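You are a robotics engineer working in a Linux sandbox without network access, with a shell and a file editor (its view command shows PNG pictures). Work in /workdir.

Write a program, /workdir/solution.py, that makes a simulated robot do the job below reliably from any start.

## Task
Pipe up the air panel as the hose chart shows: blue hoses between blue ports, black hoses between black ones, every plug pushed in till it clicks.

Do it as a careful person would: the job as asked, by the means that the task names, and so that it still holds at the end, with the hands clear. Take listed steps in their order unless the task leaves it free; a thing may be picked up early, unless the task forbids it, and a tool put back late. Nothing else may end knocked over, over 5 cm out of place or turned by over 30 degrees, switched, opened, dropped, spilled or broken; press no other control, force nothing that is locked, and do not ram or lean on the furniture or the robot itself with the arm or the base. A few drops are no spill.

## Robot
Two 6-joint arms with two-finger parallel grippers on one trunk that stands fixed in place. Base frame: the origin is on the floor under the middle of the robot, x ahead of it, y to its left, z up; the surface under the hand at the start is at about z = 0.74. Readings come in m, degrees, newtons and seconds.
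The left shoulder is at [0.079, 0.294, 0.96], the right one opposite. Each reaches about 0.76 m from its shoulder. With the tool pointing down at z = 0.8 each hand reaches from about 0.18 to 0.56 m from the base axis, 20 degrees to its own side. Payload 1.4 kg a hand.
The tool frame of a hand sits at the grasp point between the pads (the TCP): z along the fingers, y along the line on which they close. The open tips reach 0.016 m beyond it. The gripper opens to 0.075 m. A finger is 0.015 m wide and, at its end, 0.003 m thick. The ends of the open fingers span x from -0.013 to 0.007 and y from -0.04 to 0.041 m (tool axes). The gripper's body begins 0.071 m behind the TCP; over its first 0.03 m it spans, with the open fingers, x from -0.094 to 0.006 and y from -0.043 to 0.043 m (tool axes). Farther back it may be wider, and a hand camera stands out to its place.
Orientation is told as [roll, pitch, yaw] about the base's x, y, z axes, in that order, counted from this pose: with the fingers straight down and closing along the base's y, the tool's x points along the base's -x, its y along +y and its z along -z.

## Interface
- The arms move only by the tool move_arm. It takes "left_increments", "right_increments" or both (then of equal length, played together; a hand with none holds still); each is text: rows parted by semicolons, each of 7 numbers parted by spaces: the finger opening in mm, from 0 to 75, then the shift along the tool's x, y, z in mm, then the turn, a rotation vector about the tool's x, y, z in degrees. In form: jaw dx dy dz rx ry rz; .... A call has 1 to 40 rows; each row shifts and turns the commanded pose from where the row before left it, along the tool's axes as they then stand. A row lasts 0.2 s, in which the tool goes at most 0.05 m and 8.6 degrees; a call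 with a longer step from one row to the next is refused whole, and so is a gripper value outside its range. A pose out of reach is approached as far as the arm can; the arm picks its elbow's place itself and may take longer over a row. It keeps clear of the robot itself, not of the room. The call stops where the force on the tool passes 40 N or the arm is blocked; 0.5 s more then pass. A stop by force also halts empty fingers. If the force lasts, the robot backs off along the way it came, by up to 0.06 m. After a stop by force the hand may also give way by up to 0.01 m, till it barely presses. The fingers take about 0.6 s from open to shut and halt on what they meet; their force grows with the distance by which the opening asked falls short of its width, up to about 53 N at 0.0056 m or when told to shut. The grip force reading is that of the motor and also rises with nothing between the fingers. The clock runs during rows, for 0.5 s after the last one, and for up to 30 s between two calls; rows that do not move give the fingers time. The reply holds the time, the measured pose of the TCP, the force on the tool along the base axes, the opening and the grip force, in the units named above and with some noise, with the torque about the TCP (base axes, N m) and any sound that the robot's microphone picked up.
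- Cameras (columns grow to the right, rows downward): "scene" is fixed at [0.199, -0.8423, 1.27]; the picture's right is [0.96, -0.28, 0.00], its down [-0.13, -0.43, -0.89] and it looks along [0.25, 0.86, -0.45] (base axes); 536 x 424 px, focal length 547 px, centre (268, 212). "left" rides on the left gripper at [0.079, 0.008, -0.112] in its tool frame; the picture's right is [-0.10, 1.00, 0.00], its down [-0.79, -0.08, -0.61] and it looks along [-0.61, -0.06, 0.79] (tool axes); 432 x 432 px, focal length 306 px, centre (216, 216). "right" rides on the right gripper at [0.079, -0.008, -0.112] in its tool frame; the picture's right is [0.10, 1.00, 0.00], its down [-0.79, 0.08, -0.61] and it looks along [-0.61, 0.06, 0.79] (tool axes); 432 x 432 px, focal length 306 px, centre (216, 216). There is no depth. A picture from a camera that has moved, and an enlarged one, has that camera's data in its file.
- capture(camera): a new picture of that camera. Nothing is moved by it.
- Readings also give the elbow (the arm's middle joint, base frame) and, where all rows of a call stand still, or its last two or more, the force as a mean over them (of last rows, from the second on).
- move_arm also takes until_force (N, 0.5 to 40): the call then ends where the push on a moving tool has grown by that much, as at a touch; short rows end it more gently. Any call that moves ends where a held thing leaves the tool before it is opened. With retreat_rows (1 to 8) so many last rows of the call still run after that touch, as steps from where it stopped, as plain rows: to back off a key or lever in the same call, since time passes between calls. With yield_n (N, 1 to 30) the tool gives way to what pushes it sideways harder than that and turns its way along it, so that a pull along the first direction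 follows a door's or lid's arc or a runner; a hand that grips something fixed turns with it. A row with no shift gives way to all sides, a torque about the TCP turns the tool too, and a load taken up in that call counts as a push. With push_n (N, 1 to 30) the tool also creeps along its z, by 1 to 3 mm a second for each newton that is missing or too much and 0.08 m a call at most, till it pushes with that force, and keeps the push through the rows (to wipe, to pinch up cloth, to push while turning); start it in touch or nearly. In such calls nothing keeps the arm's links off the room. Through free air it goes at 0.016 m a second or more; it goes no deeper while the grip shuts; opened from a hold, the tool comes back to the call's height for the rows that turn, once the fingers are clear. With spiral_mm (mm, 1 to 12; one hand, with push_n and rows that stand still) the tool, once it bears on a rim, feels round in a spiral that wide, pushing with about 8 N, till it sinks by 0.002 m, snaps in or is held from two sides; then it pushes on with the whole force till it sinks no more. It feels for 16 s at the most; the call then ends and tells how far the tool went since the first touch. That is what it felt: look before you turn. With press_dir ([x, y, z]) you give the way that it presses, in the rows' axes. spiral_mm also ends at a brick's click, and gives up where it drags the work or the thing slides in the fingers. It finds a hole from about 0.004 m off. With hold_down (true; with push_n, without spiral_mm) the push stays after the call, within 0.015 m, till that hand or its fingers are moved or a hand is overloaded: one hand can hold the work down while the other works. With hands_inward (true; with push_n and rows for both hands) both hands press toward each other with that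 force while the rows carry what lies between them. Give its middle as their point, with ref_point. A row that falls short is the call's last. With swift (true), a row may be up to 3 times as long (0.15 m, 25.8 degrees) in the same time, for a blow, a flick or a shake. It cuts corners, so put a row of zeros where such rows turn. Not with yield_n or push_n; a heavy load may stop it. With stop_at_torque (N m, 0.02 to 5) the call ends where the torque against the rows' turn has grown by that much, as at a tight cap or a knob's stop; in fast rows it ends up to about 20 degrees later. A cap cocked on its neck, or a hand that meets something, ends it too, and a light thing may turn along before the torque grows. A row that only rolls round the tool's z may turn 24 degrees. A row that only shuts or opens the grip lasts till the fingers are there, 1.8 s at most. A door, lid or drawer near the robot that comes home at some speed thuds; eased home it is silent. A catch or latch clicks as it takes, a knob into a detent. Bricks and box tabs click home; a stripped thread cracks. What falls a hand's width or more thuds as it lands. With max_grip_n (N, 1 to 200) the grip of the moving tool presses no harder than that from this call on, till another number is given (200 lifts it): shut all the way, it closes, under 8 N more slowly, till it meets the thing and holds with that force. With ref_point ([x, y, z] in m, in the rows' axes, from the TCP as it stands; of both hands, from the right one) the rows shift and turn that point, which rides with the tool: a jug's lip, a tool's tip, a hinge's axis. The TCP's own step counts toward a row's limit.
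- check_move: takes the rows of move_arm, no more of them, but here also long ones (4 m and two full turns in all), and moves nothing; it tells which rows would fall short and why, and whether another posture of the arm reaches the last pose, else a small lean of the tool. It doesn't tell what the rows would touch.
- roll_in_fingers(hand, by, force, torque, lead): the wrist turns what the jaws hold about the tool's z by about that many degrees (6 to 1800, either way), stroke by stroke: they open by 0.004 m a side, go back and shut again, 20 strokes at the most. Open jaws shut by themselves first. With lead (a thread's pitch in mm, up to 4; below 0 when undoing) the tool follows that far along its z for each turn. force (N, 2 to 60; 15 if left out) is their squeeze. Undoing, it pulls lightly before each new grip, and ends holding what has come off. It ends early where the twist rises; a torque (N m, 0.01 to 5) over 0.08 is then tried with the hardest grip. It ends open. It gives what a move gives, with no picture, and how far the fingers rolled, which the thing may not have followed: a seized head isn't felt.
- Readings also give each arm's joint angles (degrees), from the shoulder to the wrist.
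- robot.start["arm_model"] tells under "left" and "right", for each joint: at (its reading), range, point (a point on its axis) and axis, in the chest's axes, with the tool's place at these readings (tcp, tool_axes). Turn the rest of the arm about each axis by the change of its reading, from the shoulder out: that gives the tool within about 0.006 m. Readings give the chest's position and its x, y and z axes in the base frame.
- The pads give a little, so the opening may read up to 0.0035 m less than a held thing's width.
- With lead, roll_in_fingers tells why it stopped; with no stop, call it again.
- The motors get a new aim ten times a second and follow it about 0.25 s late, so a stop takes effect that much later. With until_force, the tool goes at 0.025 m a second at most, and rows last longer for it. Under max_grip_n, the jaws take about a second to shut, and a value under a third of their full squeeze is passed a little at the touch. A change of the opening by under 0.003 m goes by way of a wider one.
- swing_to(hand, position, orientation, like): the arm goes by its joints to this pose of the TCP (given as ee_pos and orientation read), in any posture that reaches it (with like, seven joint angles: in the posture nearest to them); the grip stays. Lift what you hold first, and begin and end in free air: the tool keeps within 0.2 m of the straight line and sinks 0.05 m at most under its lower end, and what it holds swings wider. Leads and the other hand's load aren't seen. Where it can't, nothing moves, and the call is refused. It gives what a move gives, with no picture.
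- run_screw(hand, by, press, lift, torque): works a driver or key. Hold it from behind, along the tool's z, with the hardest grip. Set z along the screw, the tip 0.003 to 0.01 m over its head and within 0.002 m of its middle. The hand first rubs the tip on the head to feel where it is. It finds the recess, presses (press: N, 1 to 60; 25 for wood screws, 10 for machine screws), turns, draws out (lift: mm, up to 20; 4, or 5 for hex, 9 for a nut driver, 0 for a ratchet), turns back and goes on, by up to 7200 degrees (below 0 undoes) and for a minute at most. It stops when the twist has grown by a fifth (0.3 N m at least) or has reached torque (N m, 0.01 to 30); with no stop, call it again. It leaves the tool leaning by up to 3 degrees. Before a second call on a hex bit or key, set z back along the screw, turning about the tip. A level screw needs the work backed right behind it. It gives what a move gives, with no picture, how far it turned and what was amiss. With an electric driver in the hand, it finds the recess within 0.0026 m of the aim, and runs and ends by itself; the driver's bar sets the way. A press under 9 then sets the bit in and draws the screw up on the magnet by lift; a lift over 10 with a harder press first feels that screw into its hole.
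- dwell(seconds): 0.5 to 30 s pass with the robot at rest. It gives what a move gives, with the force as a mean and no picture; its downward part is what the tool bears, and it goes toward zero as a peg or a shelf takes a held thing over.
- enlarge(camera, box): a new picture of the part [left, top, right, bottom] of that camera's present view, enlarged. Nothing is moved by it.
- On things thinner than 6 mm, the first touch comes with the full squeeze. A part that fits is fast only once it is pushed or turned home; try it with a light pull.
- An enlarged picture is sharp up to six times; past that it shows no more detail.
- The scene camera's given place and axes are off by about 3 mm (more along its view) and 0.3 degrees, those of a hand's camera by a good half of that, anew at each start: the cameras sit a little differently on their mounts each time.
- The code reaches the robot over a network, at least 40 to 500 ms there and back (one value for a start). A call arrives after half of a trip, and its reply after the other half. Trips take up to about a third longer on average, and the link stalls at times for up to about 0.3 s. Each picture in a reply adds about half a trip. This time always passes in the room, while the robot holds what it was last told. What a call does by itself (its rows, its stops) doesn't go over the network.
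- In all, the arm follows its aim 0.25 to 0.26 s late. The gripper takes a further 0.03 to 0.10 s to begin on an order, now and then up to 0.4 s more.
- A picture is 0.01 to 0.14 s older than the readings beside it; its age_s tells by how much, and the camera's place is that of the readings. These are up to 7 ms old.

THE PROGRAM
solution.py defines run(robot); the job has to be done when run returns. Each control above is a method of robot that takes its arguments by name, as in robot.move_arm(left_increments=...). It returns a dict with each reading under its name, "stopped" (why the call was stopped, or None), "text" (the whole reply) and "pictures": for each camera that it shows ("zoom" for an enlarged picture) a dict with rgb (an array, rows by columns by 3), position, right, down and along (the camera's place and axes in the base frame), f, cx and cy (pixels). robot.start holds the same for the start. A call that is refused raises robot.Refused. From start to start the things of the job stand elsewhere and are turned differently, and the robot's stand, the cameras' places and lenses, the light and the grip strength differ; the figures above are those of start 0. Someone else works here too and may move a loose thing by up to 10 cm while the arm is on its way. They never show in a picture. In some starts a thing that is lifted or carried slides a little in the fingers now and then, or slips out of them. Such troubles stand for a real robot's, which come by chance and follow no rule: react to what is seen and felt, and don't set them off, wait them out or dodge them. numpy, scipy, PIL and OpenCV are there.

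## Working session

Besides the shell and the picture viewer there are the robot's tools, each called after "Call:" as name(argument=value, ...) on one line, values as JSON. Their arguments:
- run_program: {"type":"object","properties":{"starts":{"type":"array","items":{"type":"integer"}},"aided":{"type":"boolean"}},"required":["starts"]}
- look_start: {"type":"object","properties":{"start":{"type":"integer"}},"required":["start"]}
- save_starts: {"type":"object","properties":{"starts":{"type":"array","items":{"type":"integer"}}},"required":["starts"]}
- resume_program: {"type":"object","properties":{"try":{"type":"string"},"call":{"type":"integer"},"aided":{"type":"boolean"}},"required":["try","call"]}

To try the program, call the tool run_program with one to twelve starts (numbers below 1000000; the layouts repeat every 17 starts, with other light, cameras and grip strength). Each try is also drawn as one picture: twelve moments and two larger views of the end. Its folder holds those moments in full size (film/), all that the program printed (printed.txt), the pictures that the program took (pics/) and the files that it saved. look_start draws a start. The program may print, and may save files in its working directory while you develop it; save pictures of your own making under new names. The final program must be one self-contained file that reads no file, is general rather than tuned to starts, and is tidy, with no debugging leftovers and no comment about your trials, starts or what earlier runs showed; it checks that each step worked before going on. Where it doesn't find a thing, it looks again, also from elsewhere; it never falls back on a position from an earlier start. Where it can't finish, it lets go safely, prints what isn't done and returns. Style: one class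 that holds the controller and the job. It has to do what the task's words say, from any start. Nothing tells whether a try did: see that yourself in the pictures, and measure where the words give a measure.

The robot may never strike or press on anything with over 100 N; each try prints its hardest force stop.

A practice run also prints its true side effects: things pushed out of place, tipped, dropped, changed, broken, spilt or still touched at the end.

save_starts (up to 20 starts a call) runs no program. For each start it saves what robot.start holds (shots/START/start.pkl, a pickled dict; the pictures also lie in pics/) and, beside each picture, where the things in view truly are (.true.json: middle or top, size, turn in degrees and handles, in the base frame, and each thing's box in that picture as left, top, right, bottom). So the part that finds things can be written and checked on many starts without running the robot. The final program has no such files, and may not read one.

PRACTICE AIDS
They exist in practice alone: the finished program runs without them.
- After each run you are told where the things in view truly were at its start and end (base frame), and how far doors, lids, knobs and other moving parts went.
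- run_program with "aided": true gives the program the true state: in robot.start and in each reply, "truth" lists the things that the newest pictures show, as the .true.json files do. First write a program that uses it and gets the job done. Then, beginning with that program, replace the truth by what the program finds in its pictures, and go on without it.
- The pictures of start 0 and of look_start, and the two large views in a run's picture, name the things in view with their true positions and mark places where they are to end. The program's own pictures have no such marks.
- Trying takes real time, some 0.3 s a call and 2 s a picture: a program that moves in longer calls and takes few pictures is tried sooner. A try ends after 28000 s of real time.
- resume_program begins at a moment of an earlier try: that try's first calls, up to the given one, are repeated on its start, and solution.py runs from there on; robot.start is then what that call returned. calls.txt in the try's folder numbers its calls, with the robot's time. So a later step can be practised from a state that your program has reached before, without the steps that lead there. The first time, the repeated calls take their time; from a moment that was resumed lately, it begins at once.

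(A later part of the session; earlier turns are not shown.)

View /workdir/runs/048_start6803/film.png

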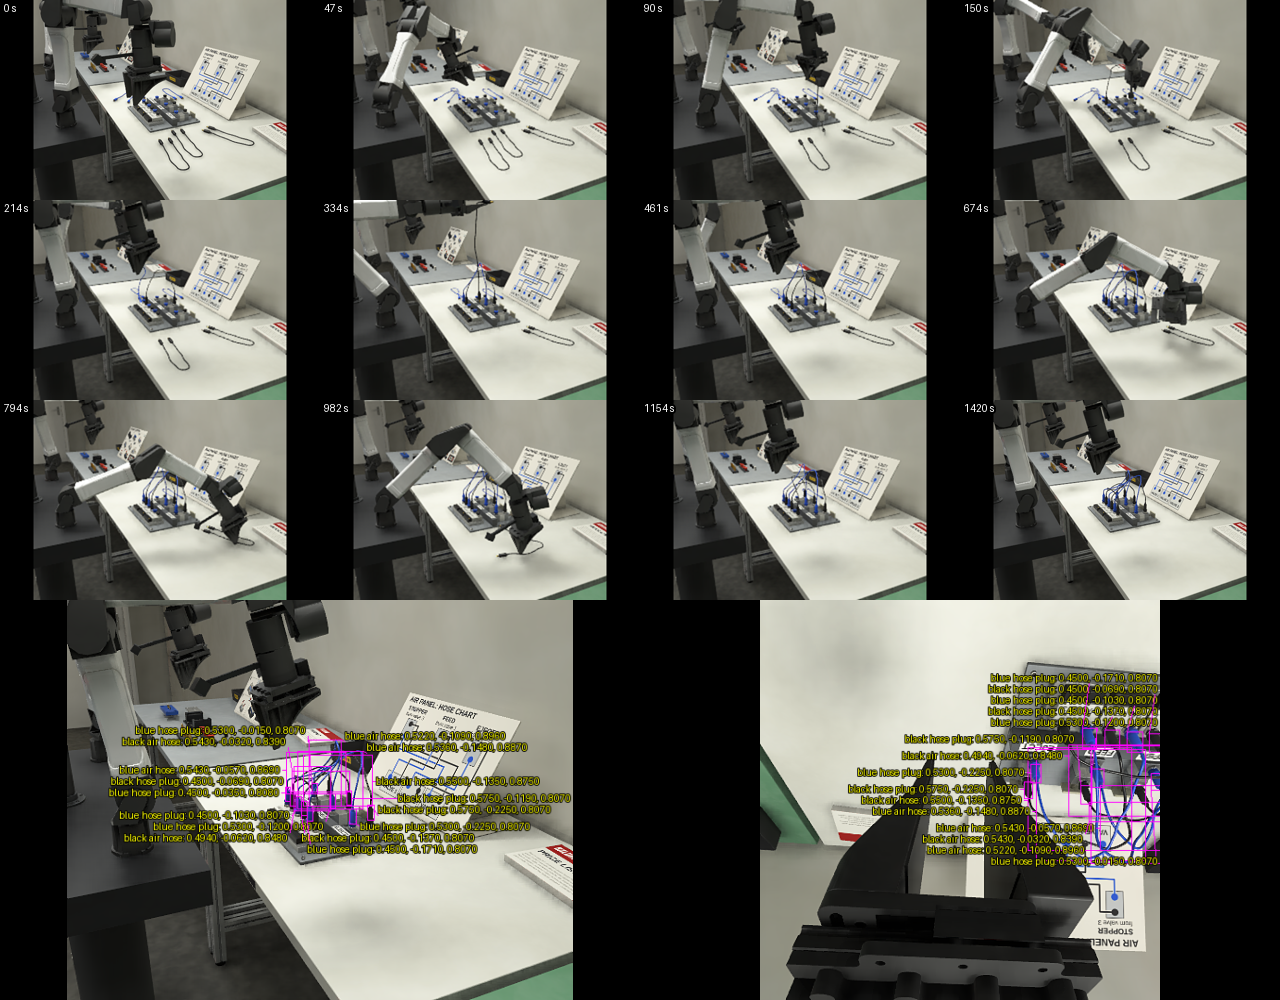

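```bash
cd /workdir && ls runs/048_start6803 runs/048_start6803/film && ls runs/048_start6803/pics | tail -8
```

```text
runs/048_start6803:
calls.txt
film
film.png
pics
printed.txt
solution.py

runs/048_start6803/film:
00_0s.png
01_47s.png
02_90s.png
03_150s.png
04_214s.png
05_334s.png
06_461s.png
07_674s.png
08_794s.png
09_982s.png
10_1154s.png
11_1420s.png
874_zoom.json
874_zoom.png
876_zoom.json
876_zoom.png
879_zoom.json
879_zoom.png
881_zoom.json
881_zoom.png
```

```bash
cd /workdir && cat > tmp/endv.py <<'EOF'
import sys, glob, json, os
import numpy as np
from PIL import Image, ImageDraw
tiles=[]
for d in sys.argv[1:]:
    d=glob.glob(f'runs/*_start{d}')[-1]
    z=sorted(glob.glob(d+'/pics/*.png'), key=lambda p:int(os.path.basename(p).split('_')[0]))
    print(d, [os.path.basename(p) for p in z[-6:]])
    f=sorted(glob.glob(d+'/film/*.png'))[-1]
    print(Image.open(f).size)
EOF
python3 tmp/endv.py 6800 6801 6802 6803 6804 6805; tail -12 runs/048_start6800/calls.txt | cut -c1-200; sed -n '/def check_ports/,/^    def /p' solution.py
```

```text
runs/048_start6800 ['554_zoom.png', '557_zoom.png', '568_zoom.png', '570_zoom.png', '573_zoom.png', '575_zoom.png']
(640, 400)
runs/048_start6801 ['527_zoom.png', '529_zoom.png', '541_zoom.png', '543_zoom.png', '546_zoom.png', '548_zoom.png']
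(640, 400)
runs/048_start6802 ['511_zoom.png', '514_zoom.png', '525_zoom.png', '528_zoom.png', '531_zoom.png', '533_zoom.png']
(640, 400)
runs/048_start6803 ['860_zoom.png', '864_zoom.png', '874_zoom.png', '876_zoom.png', '879_zoom.png', '881_zoom.png']
(640, 400)
runs/048_start6804 ['575_zoom.png', '579_zoom.png', '590_zoom.png', '592_zoom.png', '595_zoom.png', '597_zoom.png']
(640, 400)
runs/048_start6805 ['579_zoom.png', '583_zoom.png', '596_zoom.png', '598_zoom.png', '601_zoom.png', '603_zoom.png']
(640, 400)
512 938.4 s move_arm
513 941.9 s move_arm
514 945.2 s move_arm
515 945.3 s enlarge
516 946.7 s move_arm
517 947.0 s enlarge
518 950.5 s move_arm
519 954.0 s move_arm
520 954.1 s enlarge
521 955.5 s move_arm
522 955.6 s enlarge
523 959.2 s move_arm
    def check_ports(self):
        """Look the panel over from four sides, and strike off the ports whose mouths show."""
        ports, mouths, free = self.ports(), [], [hand for hand in HANDS if not self.held[hand]]
        for hand in free:
            for yaw in np.linspace(-15, -65, 4 // len(free)):
                view = self.look_at(hand, ports.mean(0), 0.38, yaw * SIDE[hand], -10, radius=0.14)
                mouths += [port for port in self.seated
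                           if view and self.port_middle(view, ports[port], port % 2 == 0, 0.006, 0.8) is not None]
            self.park(hand)
        self.seated -= {port for port in mouths if mouths.count(port) > 1}
        self.in_doubt = False

    def fit_hoses(self):
```

```bash
cd /workdir && cat > tmp/endv.py <<'EOF'
import sys, glob, json, os
import numpy as np
from PIL import Image, ImageDraw
rows=[]
for s in sys.argv[1:]:
    d=sorted(glob.glob(f'runs/*_start{s}'))[-1]
    z=sorted(glob.glob(d+'/pics/*_zoom.png'), key=lambda p:int(os.path.basename(p).split('_')[0]))[-4:]
    row=[]
    for p in z:
        im=Image.open(p).convert('RGB').resize((480,480))
        ImageDraw.Draw(im).text((4,4),s,fill=(255,0,0))
        row.append(np.array(im))
    rows.append(np.hstack(row))
Image.fromarray(np.vstack(rows)).save('tmp/a.png')
EOF
python3 tmp/endv.py 6800 6801 6802
```

```text
(no output)
```

View /workdir/tmp/a.png

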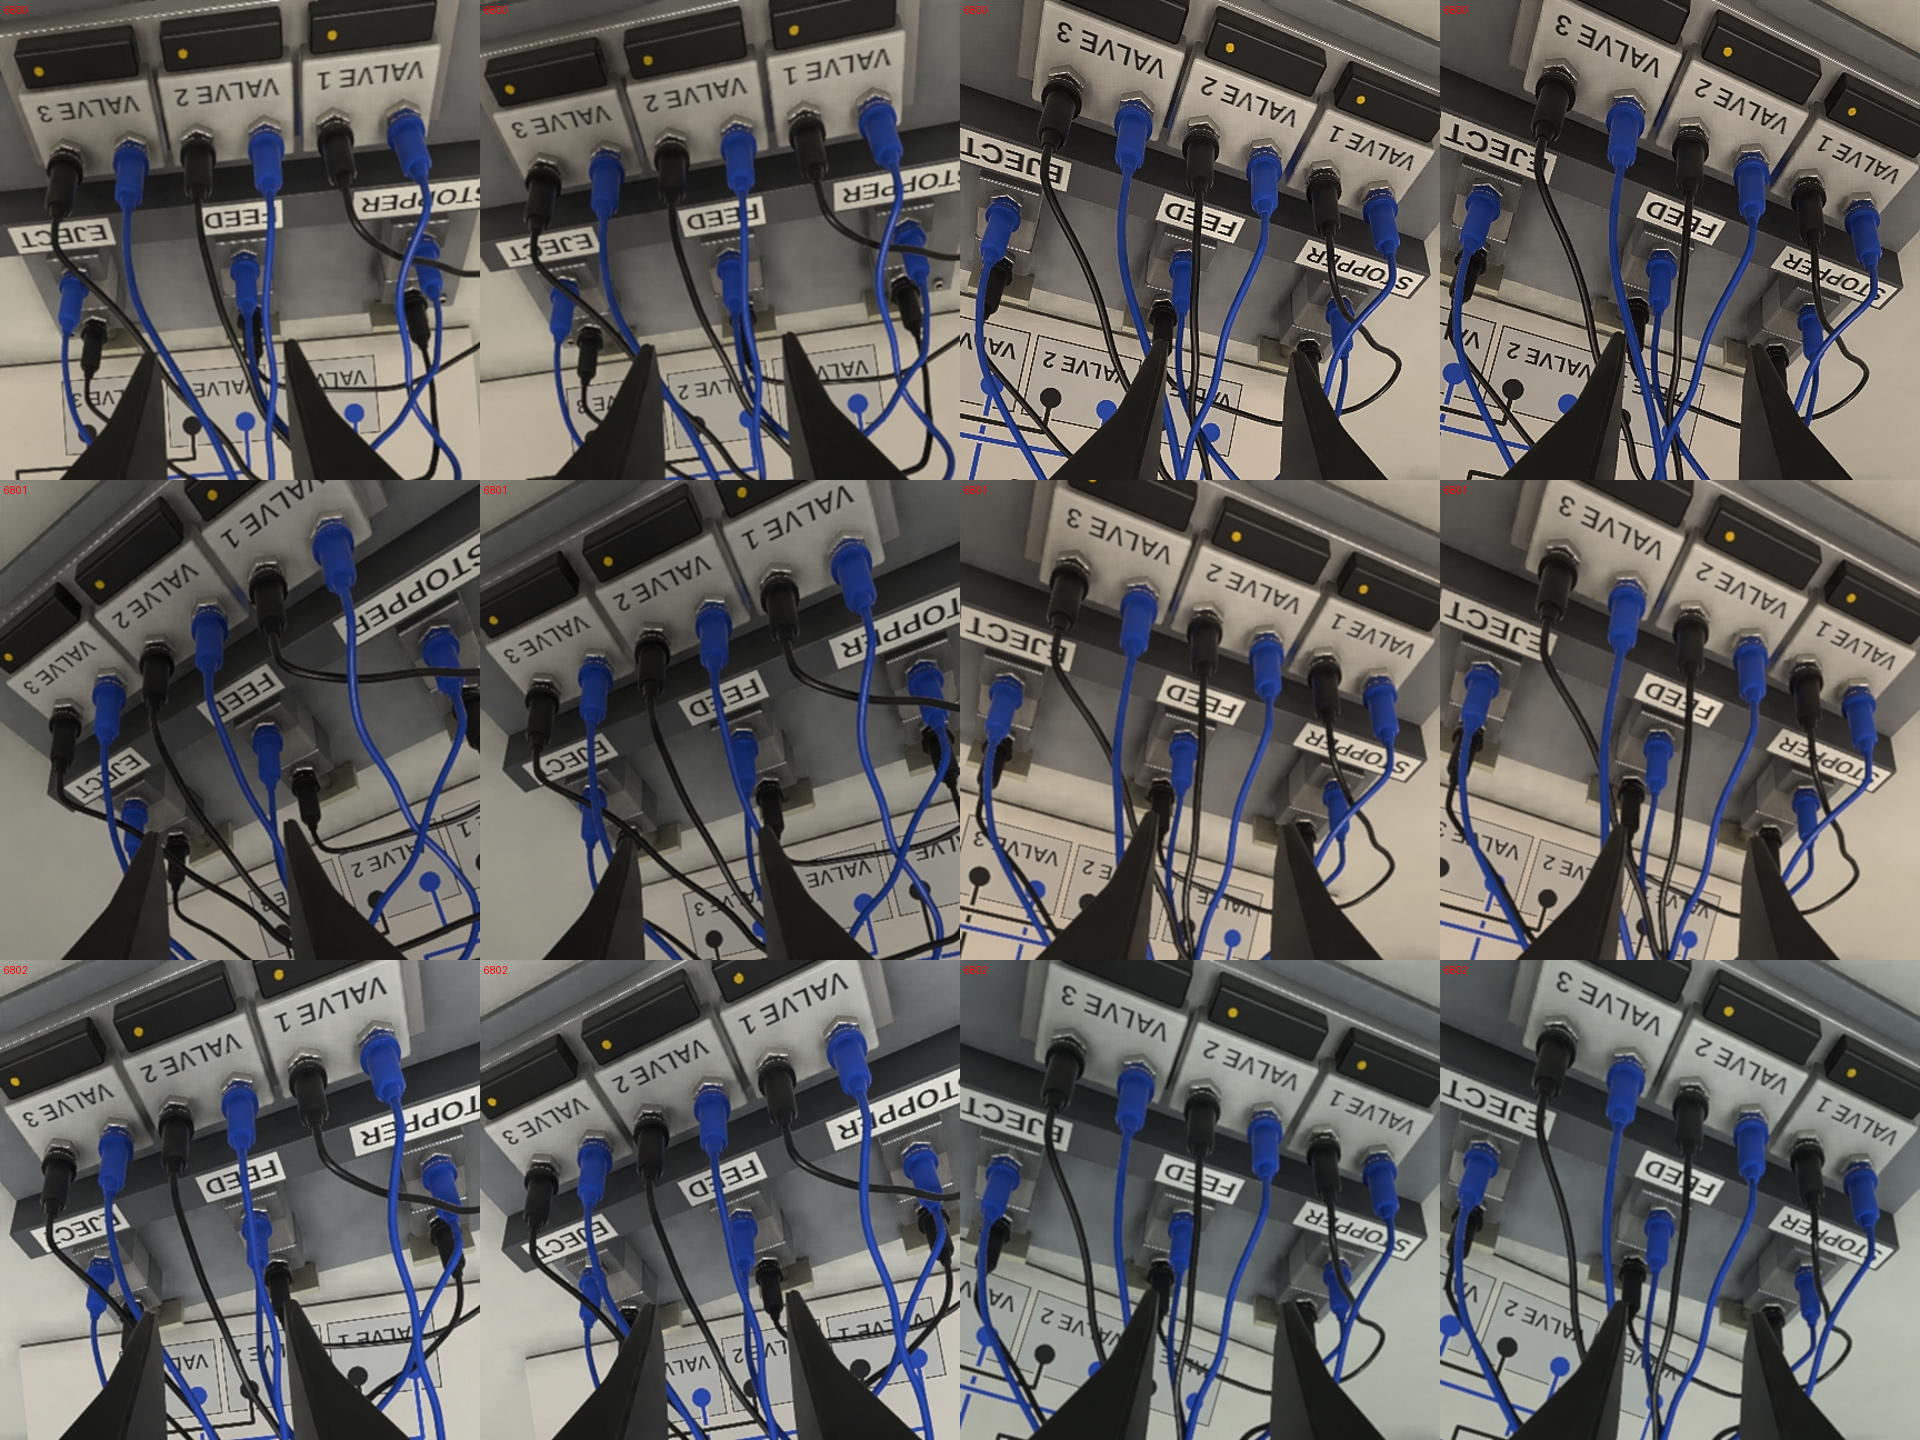

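```bash
cd /workdir && python3 tmp/endv.py 6803 6804 6805
```

```text
(no output)
```

View /workdir/tmp/a.png

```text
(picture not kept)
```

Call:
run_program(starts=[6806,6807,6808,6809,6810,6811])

```text
start 6806: the program ran to its end; ended at 1154 s after 601 calls; force stops 0; side effects: none; picture: runs/049_start6806/film.png
truly, at the start (base frame, m): blue air hose middle [0.363, 0.3, 0.745]; blue hose plug middle [0.287, 0.219, 0.746], turned -32.0 degrees; blue hose plug middle [0.319, 0.198, 0.746], turned -33.0 degrees; black air hose middle [0.321, -0.376, 0.744]; black hose plug middle [0.23, -0.303, 0.746], turned 41.0 degrees; black hose plug middle [0.3, -0.264, 0.747], turned 12.0 degrees; blue air hose middle [0.373, 0.299, 0.745]; blue hose plug middle [0.386, 0.188, 0.747], turned -155.0 degrees; blue hose plug middle [0.417, 0.2, 0.746], turned -165.0 degrees; black air hose middle [0.329, -0.338, 0.744]; black hose plug middle [0.345, -0.226, 0.746], turned 163.0 degrees; black hose plug middle [0.383, -0.243, 0.746], turned 161.0 degrees; blue air hose middle [0.505, 0.284, 0.743]; blue hose plug middle [0.475, 0.178, 0.746], turned 170.0 degrees; blue hose plug middle [0.514, 0.174, 0.746], turned 172.0 degrees; black air hose middle [0.559, -0.361, 0.743]
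truly, at the end (base frame, m): blue air hose middle [0.429, -0.064, 0.894]; blue hose plug middle [0.349, -0.002, 0.808], turned 169.0 degrees; blue hose plug middle [0.43, -0.125, 0.807], turned 163.0 degrees; black air hose middle [0.429, -0.046, 0.891]; black hose plug middle [0.35, -0.037, 0.807], turned -48.0 degrees; black hose plug middle [0.475, -0.125, 0.807], turned 40.0 degrees; blue air hose middle [0.357, 0.021, 0.854]; blue hose plug middle [0.43, 0.085, 0.808], turned -44.0 degrees; blue hose plug middle [0.35, -0.071, 0.807], turned -25.0 degrees; black air hose middle [0.429, -0.016, 0.893]; black hose plug middle [0.475, 0.085, 0.807], turned -156.0 degrees; black hose plug middle [0.351, -0.104, 0.808], turned -127.0 degrees; blue air hose middle [0.424, 0.022, 0.899]; blue hose plug middle [0.35, 0.065, 0.807], turned 147.0 degrees; blue hose plug middle [0.43, -0.02, 0.807], turned 138.0 degrees; black air hose middle [0.443, 0.069, 0.847]
All twelve plugs have clicked in.

start 6807: the program ran to its end; ended at 931 s after 543 calls; force stops 1, the hardest at 40 N; side effects: none; picture: runs/049_start6807/film.png
truly, at the start (base frame, m): blue air hose middle [0.288, 0.288, 0.744]; blue hose plug middle [0.33, 0.186, 0.746], turned -147.0 degrees; blue hose plug middle [0.363, 0.207, 0.746], turned -147.0 degrees; black air hose middle [0.34, -0.331, 0.743]; black hose plug middle [0.276, -0.241, 0.746], turned 28.0 degrees; black hose plug middle [0.312, -0.224, 0.746], turned -161.0 degrees; blue air hose middle [0.341, 0.24, 0.743]; blue hose plug middle [0.384, 0.138, 0.746], turned -152.0 degrees; blue hose plug middle [0.417, 0.16, 0.746], turned -150.0 degrees; black air hose middle [0.423, -0.378, 0.743];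 black hose plug middle [0.42, -0.266, 0.746], turned 161.0 degrees; black hose plug middle [0.46, -0.274, 0.746], turned -9.0 degrees; blue air hose middle [0.532, 0.267, 0.743]; blue hose plug middle [0.497, 0.162, 0.746], turned 167.0 degrees; blue hose plug middle [0.537, 0.157, 0.746], turned 170.0 degrees; black air hose middle [0.604, -0.401, 0.743]
truly, at the end (base frame, m): blue air hose middle [0.476, -0.104, 0.898]; blue hose plug middle [0.4, -0.053, 0.807], turned 158.0 degrees; blue hose plug middle [0.48, -0.175, 0.807], turned 180.0 degrees; black air hose middle [0.497, -0.096, 0.887]; black hose plug middle [0.525, -0.175, 0.807], turned 50.0 degrees; black hose plug middle [0.4, -0.087, 0.807], turned 12.0 degrees; blue air hose middle [0.48, -0.051, 0.891]; blue hose plug middle [0.48, 0.035, 0.807], turned -167.0 degrees; blue hose plug middle [0.4, -0.121, 0.807], turned 130.0 degrees; black air hose middle [0.493, 0.018, 0.847]; black hose plug middle [0.525, -0.069, 0.807], turned 47.0 degrees; black hose plug middle [0.4, -0.019, 0.807], turned 25.0 degrees; blue air hose middle [0.455, -0.025, 0.907]; blue hose plug middle [0.4, 0.015, 0.808], turned 127.0 degrees; blue hose plug middle [0.48, -0.07, 0.807], turned 143.0 degrees; black air hose middle [0.479, -0.062, 0.891]
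STOPPER blue: a move was stopped in row 7 (left hand): the held thing left the tool; the commanded pose is now the measured one
STOPPER blue: the left hand holds no plug (opening 0.1 mm)
STOPPER blue: a move was stopped in row 9 (right hand): the force on the tool passed its limit at 40 N (the readings are from after the stop); the commanded pose is now the measured one
All twelve plugs have clicked in.

start 6808: the program ran to its end; ended at 950 s after 466 calls; force stops 0; side effects: none; picture: runs/049_start6808/film.png
truly, at the start (base frame, m): blue air hose middle [0.317, 0.278, 0.743]; blue hose plug middle [0.351, 0.173, 0.746], turned -152.0 degrees; blue hose plug middle [0.386, 0.192, 0.746], turned -153.0 degrees; black air hose middle [0.326, -0.399, 0.743]; black hose plug middle [0.33, -0.288, 0.746], turned -11.0 degrees; black hose plug middle [0.369, -0.297, 0.746], turned -9.0 degrees; blue air hose middle [0.44, 0.283, 0.743]; blue hose plug middle [0.431, 0.173, 0.746], turned 12.0 degrees; blue hose plug middle [0.471, 0.177, 0.746], turned -175.0 degrees; black air hose middle [0.435, -0.398, 0.743]; black hose plug middle [0.431, -0.287, 0.746], turned -7.0 degrees; black hose plug middle [0.471, -0.293, 0.746], turned -4.0 degrees; blue air hose middle [0.516, 0.247, 0.743]; blue hose plug middle [0.557, 0.144, 0.746], turned -149.0 degrees; blue hose plug middle [0.591, 0.166, 0.746], turned -148.0 degrees; black air hose middle [0.552, -0.384, 0.743]
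truly, at the end (base frame, m): blue air hose middle [0.515, -0.103, 0.906]; blue hose plug middle [0.451, -0.053, 0.808], turned 172.0 degrees; blue hose plug middle [0.53, -0.175, 0.807], turned 173.0 degrees; black air hose middle [0.545, 0.016, 0.838]; black hose plug middle [0.575, -0.069, 0.807], turned 50.0 degrees; black hose plug middle [0.45, -0.019, 0.808], turned -6.0 degrees; blue air hose middle [0.509, -0.028, 0.907]; blue hose plug middle [0.45, 0.015, 0.807], turned 136.0 degrees; blue hose plug middle [0.53, -0.07, 0.807], turned 142.0 degrees; black air hose middle [0.534, -0.107, 0.903]; black hose plug middle [0.575, -0.175, 0.807], turned 41.0 degrees; black hose plug middle [0.45, -0.087, 0.807], turned 34.0 degrees; blue air hose middle [0.508, -0.053, 0.904]; blue hose plug middle [0.53, 0.035, 0.807], turned 144.0 degrees; blue hose plug middle [0.45, -0.121, 0.807], turned 125.0 degrees; black air hose middle [0.52, -0.061, 0.897]
All twelve plugs have clicked in.

start 6809: the program ran to its end; ended at 1116 s after 599 calls; force stops 0; side effects: none; picture: runs/049_start6809/film.png
truly, at the start (base frame, m): blue air hose middle [0.344, 0.131, 0.743]; blue hose plug middle [0.308, 0.027, 0.746], turned 167.0 degrees; blue hose plug middle [0.347, 0.021, 0.746], turned 169.0 degrees; black air hose middle [0.41, -0.447, 0.743]; black hose plug middle [0.373, -0.343, 0.746], turned 11.0 degrees; black hose plug middle [0.412, -0.336, 0.746], turned 13.0 degrees; blue air hose middle [0.428, 0.188, 0.743]; blue hose plug middle [0.428, 0.078, 0.746], turned -174.0 degrees; blue hose plug middle [0.467, 0.085, 0.746], turned -172.0 degrees; black air hose middle [0.494, -0.476, 0.743]; black hose plug middle [0.479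, -0.366, 0.746], turned -1.0 degrees; black hose plug middle [0.519, -0.368, 0.746], turned 1.0 degrees; blue air hose middle [0.503, 0.219, 0.743]; blue hose plug middle [0.531, 0.112, 0.746], turned -160.0 degrees; blue hose plug middle [0.568, 0.129, 0.746], turned -157.0 degrees; black air hose middle [0.577, -0.432, 0.743]
truly, at the end (base frame, m): blue air hose middle [0.509, -0.107, 0.903]; blue hose plug middle [0.53, -0.015, 0.807], turned 123.0 degrees; blue hose plug middle [0.45, -0.171, 0.807], turned 132.0 degrees; black air hose middle [0.534, -0.108, 0.895]; black hose plug middle [0.45, -0.205, 0.807], turned 42.0 degrees; black hose plug middle [0.575, -0.015, 0.808], turned 0.0 degrees; blue air hose middle [0.531, -0.061, 0.883]; blue hose plug middle [0.45, -0.035, 0.807], turned 133.0 degrees; blue hose plug middle [0.53, -0.12, 0.807], turned 176.0 degrees; black air hose middle [0.561, -0.06, 0.843]; black hose plug middle [0.574, -0.12, 0.807], turned 7.0 degrees; black hose plug middle [0.45, -0.069, 0.807], turned -5.0 degrees; blue air hose middle [0.527, -0.15, 0.897]; blue hose plug middle [0.45, -0.103, 0.807], turned 164.0 degrees; blue hose plug middle [0.53, -0.225, 0.807], turned -169.0 degrees; black air hose middle [0.547, -0.141, 0.884]
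FEED black: the plug doesn't click into FEED black
FEED black: the plug doesn't click into FEED black
All twelve plugs have clicked in.

start 6810: the program ran to its end; ended at 848 s after 491 calls; force stops 0; side effects: none; picture: runs/049_start6810/film.png
truly, at the start (base frame, m): blue air hose middle [0.262, 0.357, 0.743]; blue hose plug middle [0.258, 0.247, 0.746], turned -176.0 degrees; blue hose plug middle [0.298, 0.253, 0.746], turned -174.0 degrees; black air hose middle [0.308, -0.288, 0.743]; black hose plug middle [0.286, -0.179, 0.746], turned 3.0 degrees; black hose plug middle [0.326, -0.178, 0.746], turned 5.0 degrees; blue air hose middle [0.413, 0.357, 0.743]; blue hose plug middle [0.38, 0.252, 0.746], turned 168.0 degrees; blue hose plug middle [0.419, 0.247, 0.746], turned 171.0 degrees; black air hose middle [0.425, -0.326, 0.743]; black hose plug middle [0.416, -0.215, 0.746], turned -4.0 degrees; black hose plug middle [0.456, -0.219, 0.746], turned -2.0 degrees; blue air hose middle [0.661, 0.31, 0.743]; blue hose plug middle [0.609, 0.213, 0.746], turned 161.0 degrees; blue hose plug middle [0.647, 0.2, 0.746], turned 161.0 degrees; black air hose middle [0.532, -0.339, 0.743]
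truly, at the end (base frame, m): blue air hose middle [0.466, -0.004, 0.905]; blue hose plug middle [0.4, 0.047, 0.807], turned 166.0 degrees; blue hose plug middle [0.48, -0.075, 0.807], turned 179.0 degrees; black air hose middle [0.458, 0.047, 0.893]; black hose plug middle [0.4, -0.055, 0.807], turned 45.0 degrees; black hose plug middle [0.524, 0.135, 0.807], turned 16.0 degrees; blue air hose middle [0.469, 0.076, 0.903]; blue hose plug middle [0.4, 0.115, 0.808], turned 137.0 degrees; blue hose plug middle [0.48, 0.03, 0.807], turned 155.0 degrees; black air hose middle [0.489, 0.12, 0.842]; black hose plug middle [0.525, 0.031, 0.808], turned 53.0 degrees; black hose plug middle [0.4, 0.081, 0.807], turned 4.0 degrees; blue air hose middle [0.467, 0.052, 0.901]; blue hose plug middle [0.48, 0.135, 0.807], turned 121.0 degrees; blue hose plug middle [0.4, -0.021, 0.807], turned 176.0 degrees; black air hose middle [0.489, 0.0, 0.897]
All twelve plugs have clicked in.

start 6811: the program ran to its end; ended at 1012 s after 493 calls; force stops 0; side effects: none; picture: runs/049_start6811/film.png
truly, at the start (base frame, m): blue air hose middle [0.37, 0.296, 0.743]; blue hose plug middle [0.322, 0.196, 0.746], turned 160.0 degrees; blue hose plug middle [0.361, 0.185, 0.746], turned 162.0 degrees; black air hose middle [0.277, -0.267, 0.743]; black hose plug middle [0.296, -0.157, 0.746], turned 5.0 degrees; blue air hose middle [0.461, 0.308, 0.743]; blue hose plug middle [0.407, 0.211, 0.746], turned 157.0 degrees; blue hose plug middle [0.445, 0.198, 0.746], turned 159.0 degrees; black air hose middle [0.418, -0.374, 0.743]; black hose plug middle [0.417, -0.263, 0.746], turned -8.0 degrees; black hose plug middle [0.456, -0.27, 0.746],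 turned -6.0 degrees; blue air hose middle [0.589, 0.28, 0.743]; blue hose plug middle [0.516, 0.197, 0.746], turned 145.0 degrees; blue hose plug middle [0.55, 0.176, 0.746], turned 147.0 degrees; black air hose middle [0.485, -0.339, 0.743]; black hose plug middle [0.5, -0.229, 0.746], turned -16.0 degrees
truly, at the end (base frame, m): blue air hose middle [0.481, 0.017, 0.891]; blue hose plug middle [0.4, 0.065, 0.807], turned 123.0 degrees; blue hose plug middle [0.48, -0.02, 0.808], turned 132.0 degrees; black air hose middle [0.479, -0.012, 0.895]; black hose plug middle [0.4, -0.105, 0.808], turned 34.0 degrees; black hose plug middle [0.525, 0.085, 0.807], turned 21.0 degrees; blue air hose middle [0.472, -0.063, 0.901]; blue hose plug middle [0.4, -0.003, 0.807], turned 175.0 degrees; blue hose plug middle [0.48, -0.125, 0.807], turned 180.0 degrees; black air hose middle [0.496, 0.065, 0.845]; black hose plug middle [0.525, -0.019, 0.807], turned 53.0 degrees; black hose plug middle [0.4, 0.031, 0.807], turned 4.0 degrees; blue air hose middle [0.459, -0.009, 0.903]; blue hose plug middle [0.48, 0.085, 0.807], turned 148.0 degrees; blue hose plug middle [0.4, -0.071, 0.807], turned 128.0 degrees; black air hose middle [0.494, -0.051, 0.894]
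All twelve plugs have clicked in.
```

```bash
cd /workdir && cmp solution.py dev/job.py && echo same; python3 tmp/endv.py 6806 6807 6808 && cp tmp/a.png tmp/b.png && python3 tmp/endv.py 6809 6810 6811; cat runs/049_start6807/printed.txt; grep -n -v -E "move_arm$|enlarge$|capture$" runs/049_start6807/calls.txt | head -20
```

```text
same
STOPPER blue: a move was stopped in row 7 (left hand): the held thing left the tool; the commanded pose is now the measured one
STOPPER blue: the left hand holds no plug (opening 0.1 mm)
STOPPER blue: a move was stopped in row 9 (right hand): the force on the tool passed its limit at 40 N (the readings are from after the stop); the commanded pose is now the measured one
All twelve plugs have clicked in.
51:51 93.8 s dwell
143:143 228.8 s dwell
213:213 350.6 s dwell
280:280 475.7 s dwell
347:347 597.6 s dwell
437:437 742.8 s dwell
480:480 829.2 s dwell
484:484 836.2 s dwell
```

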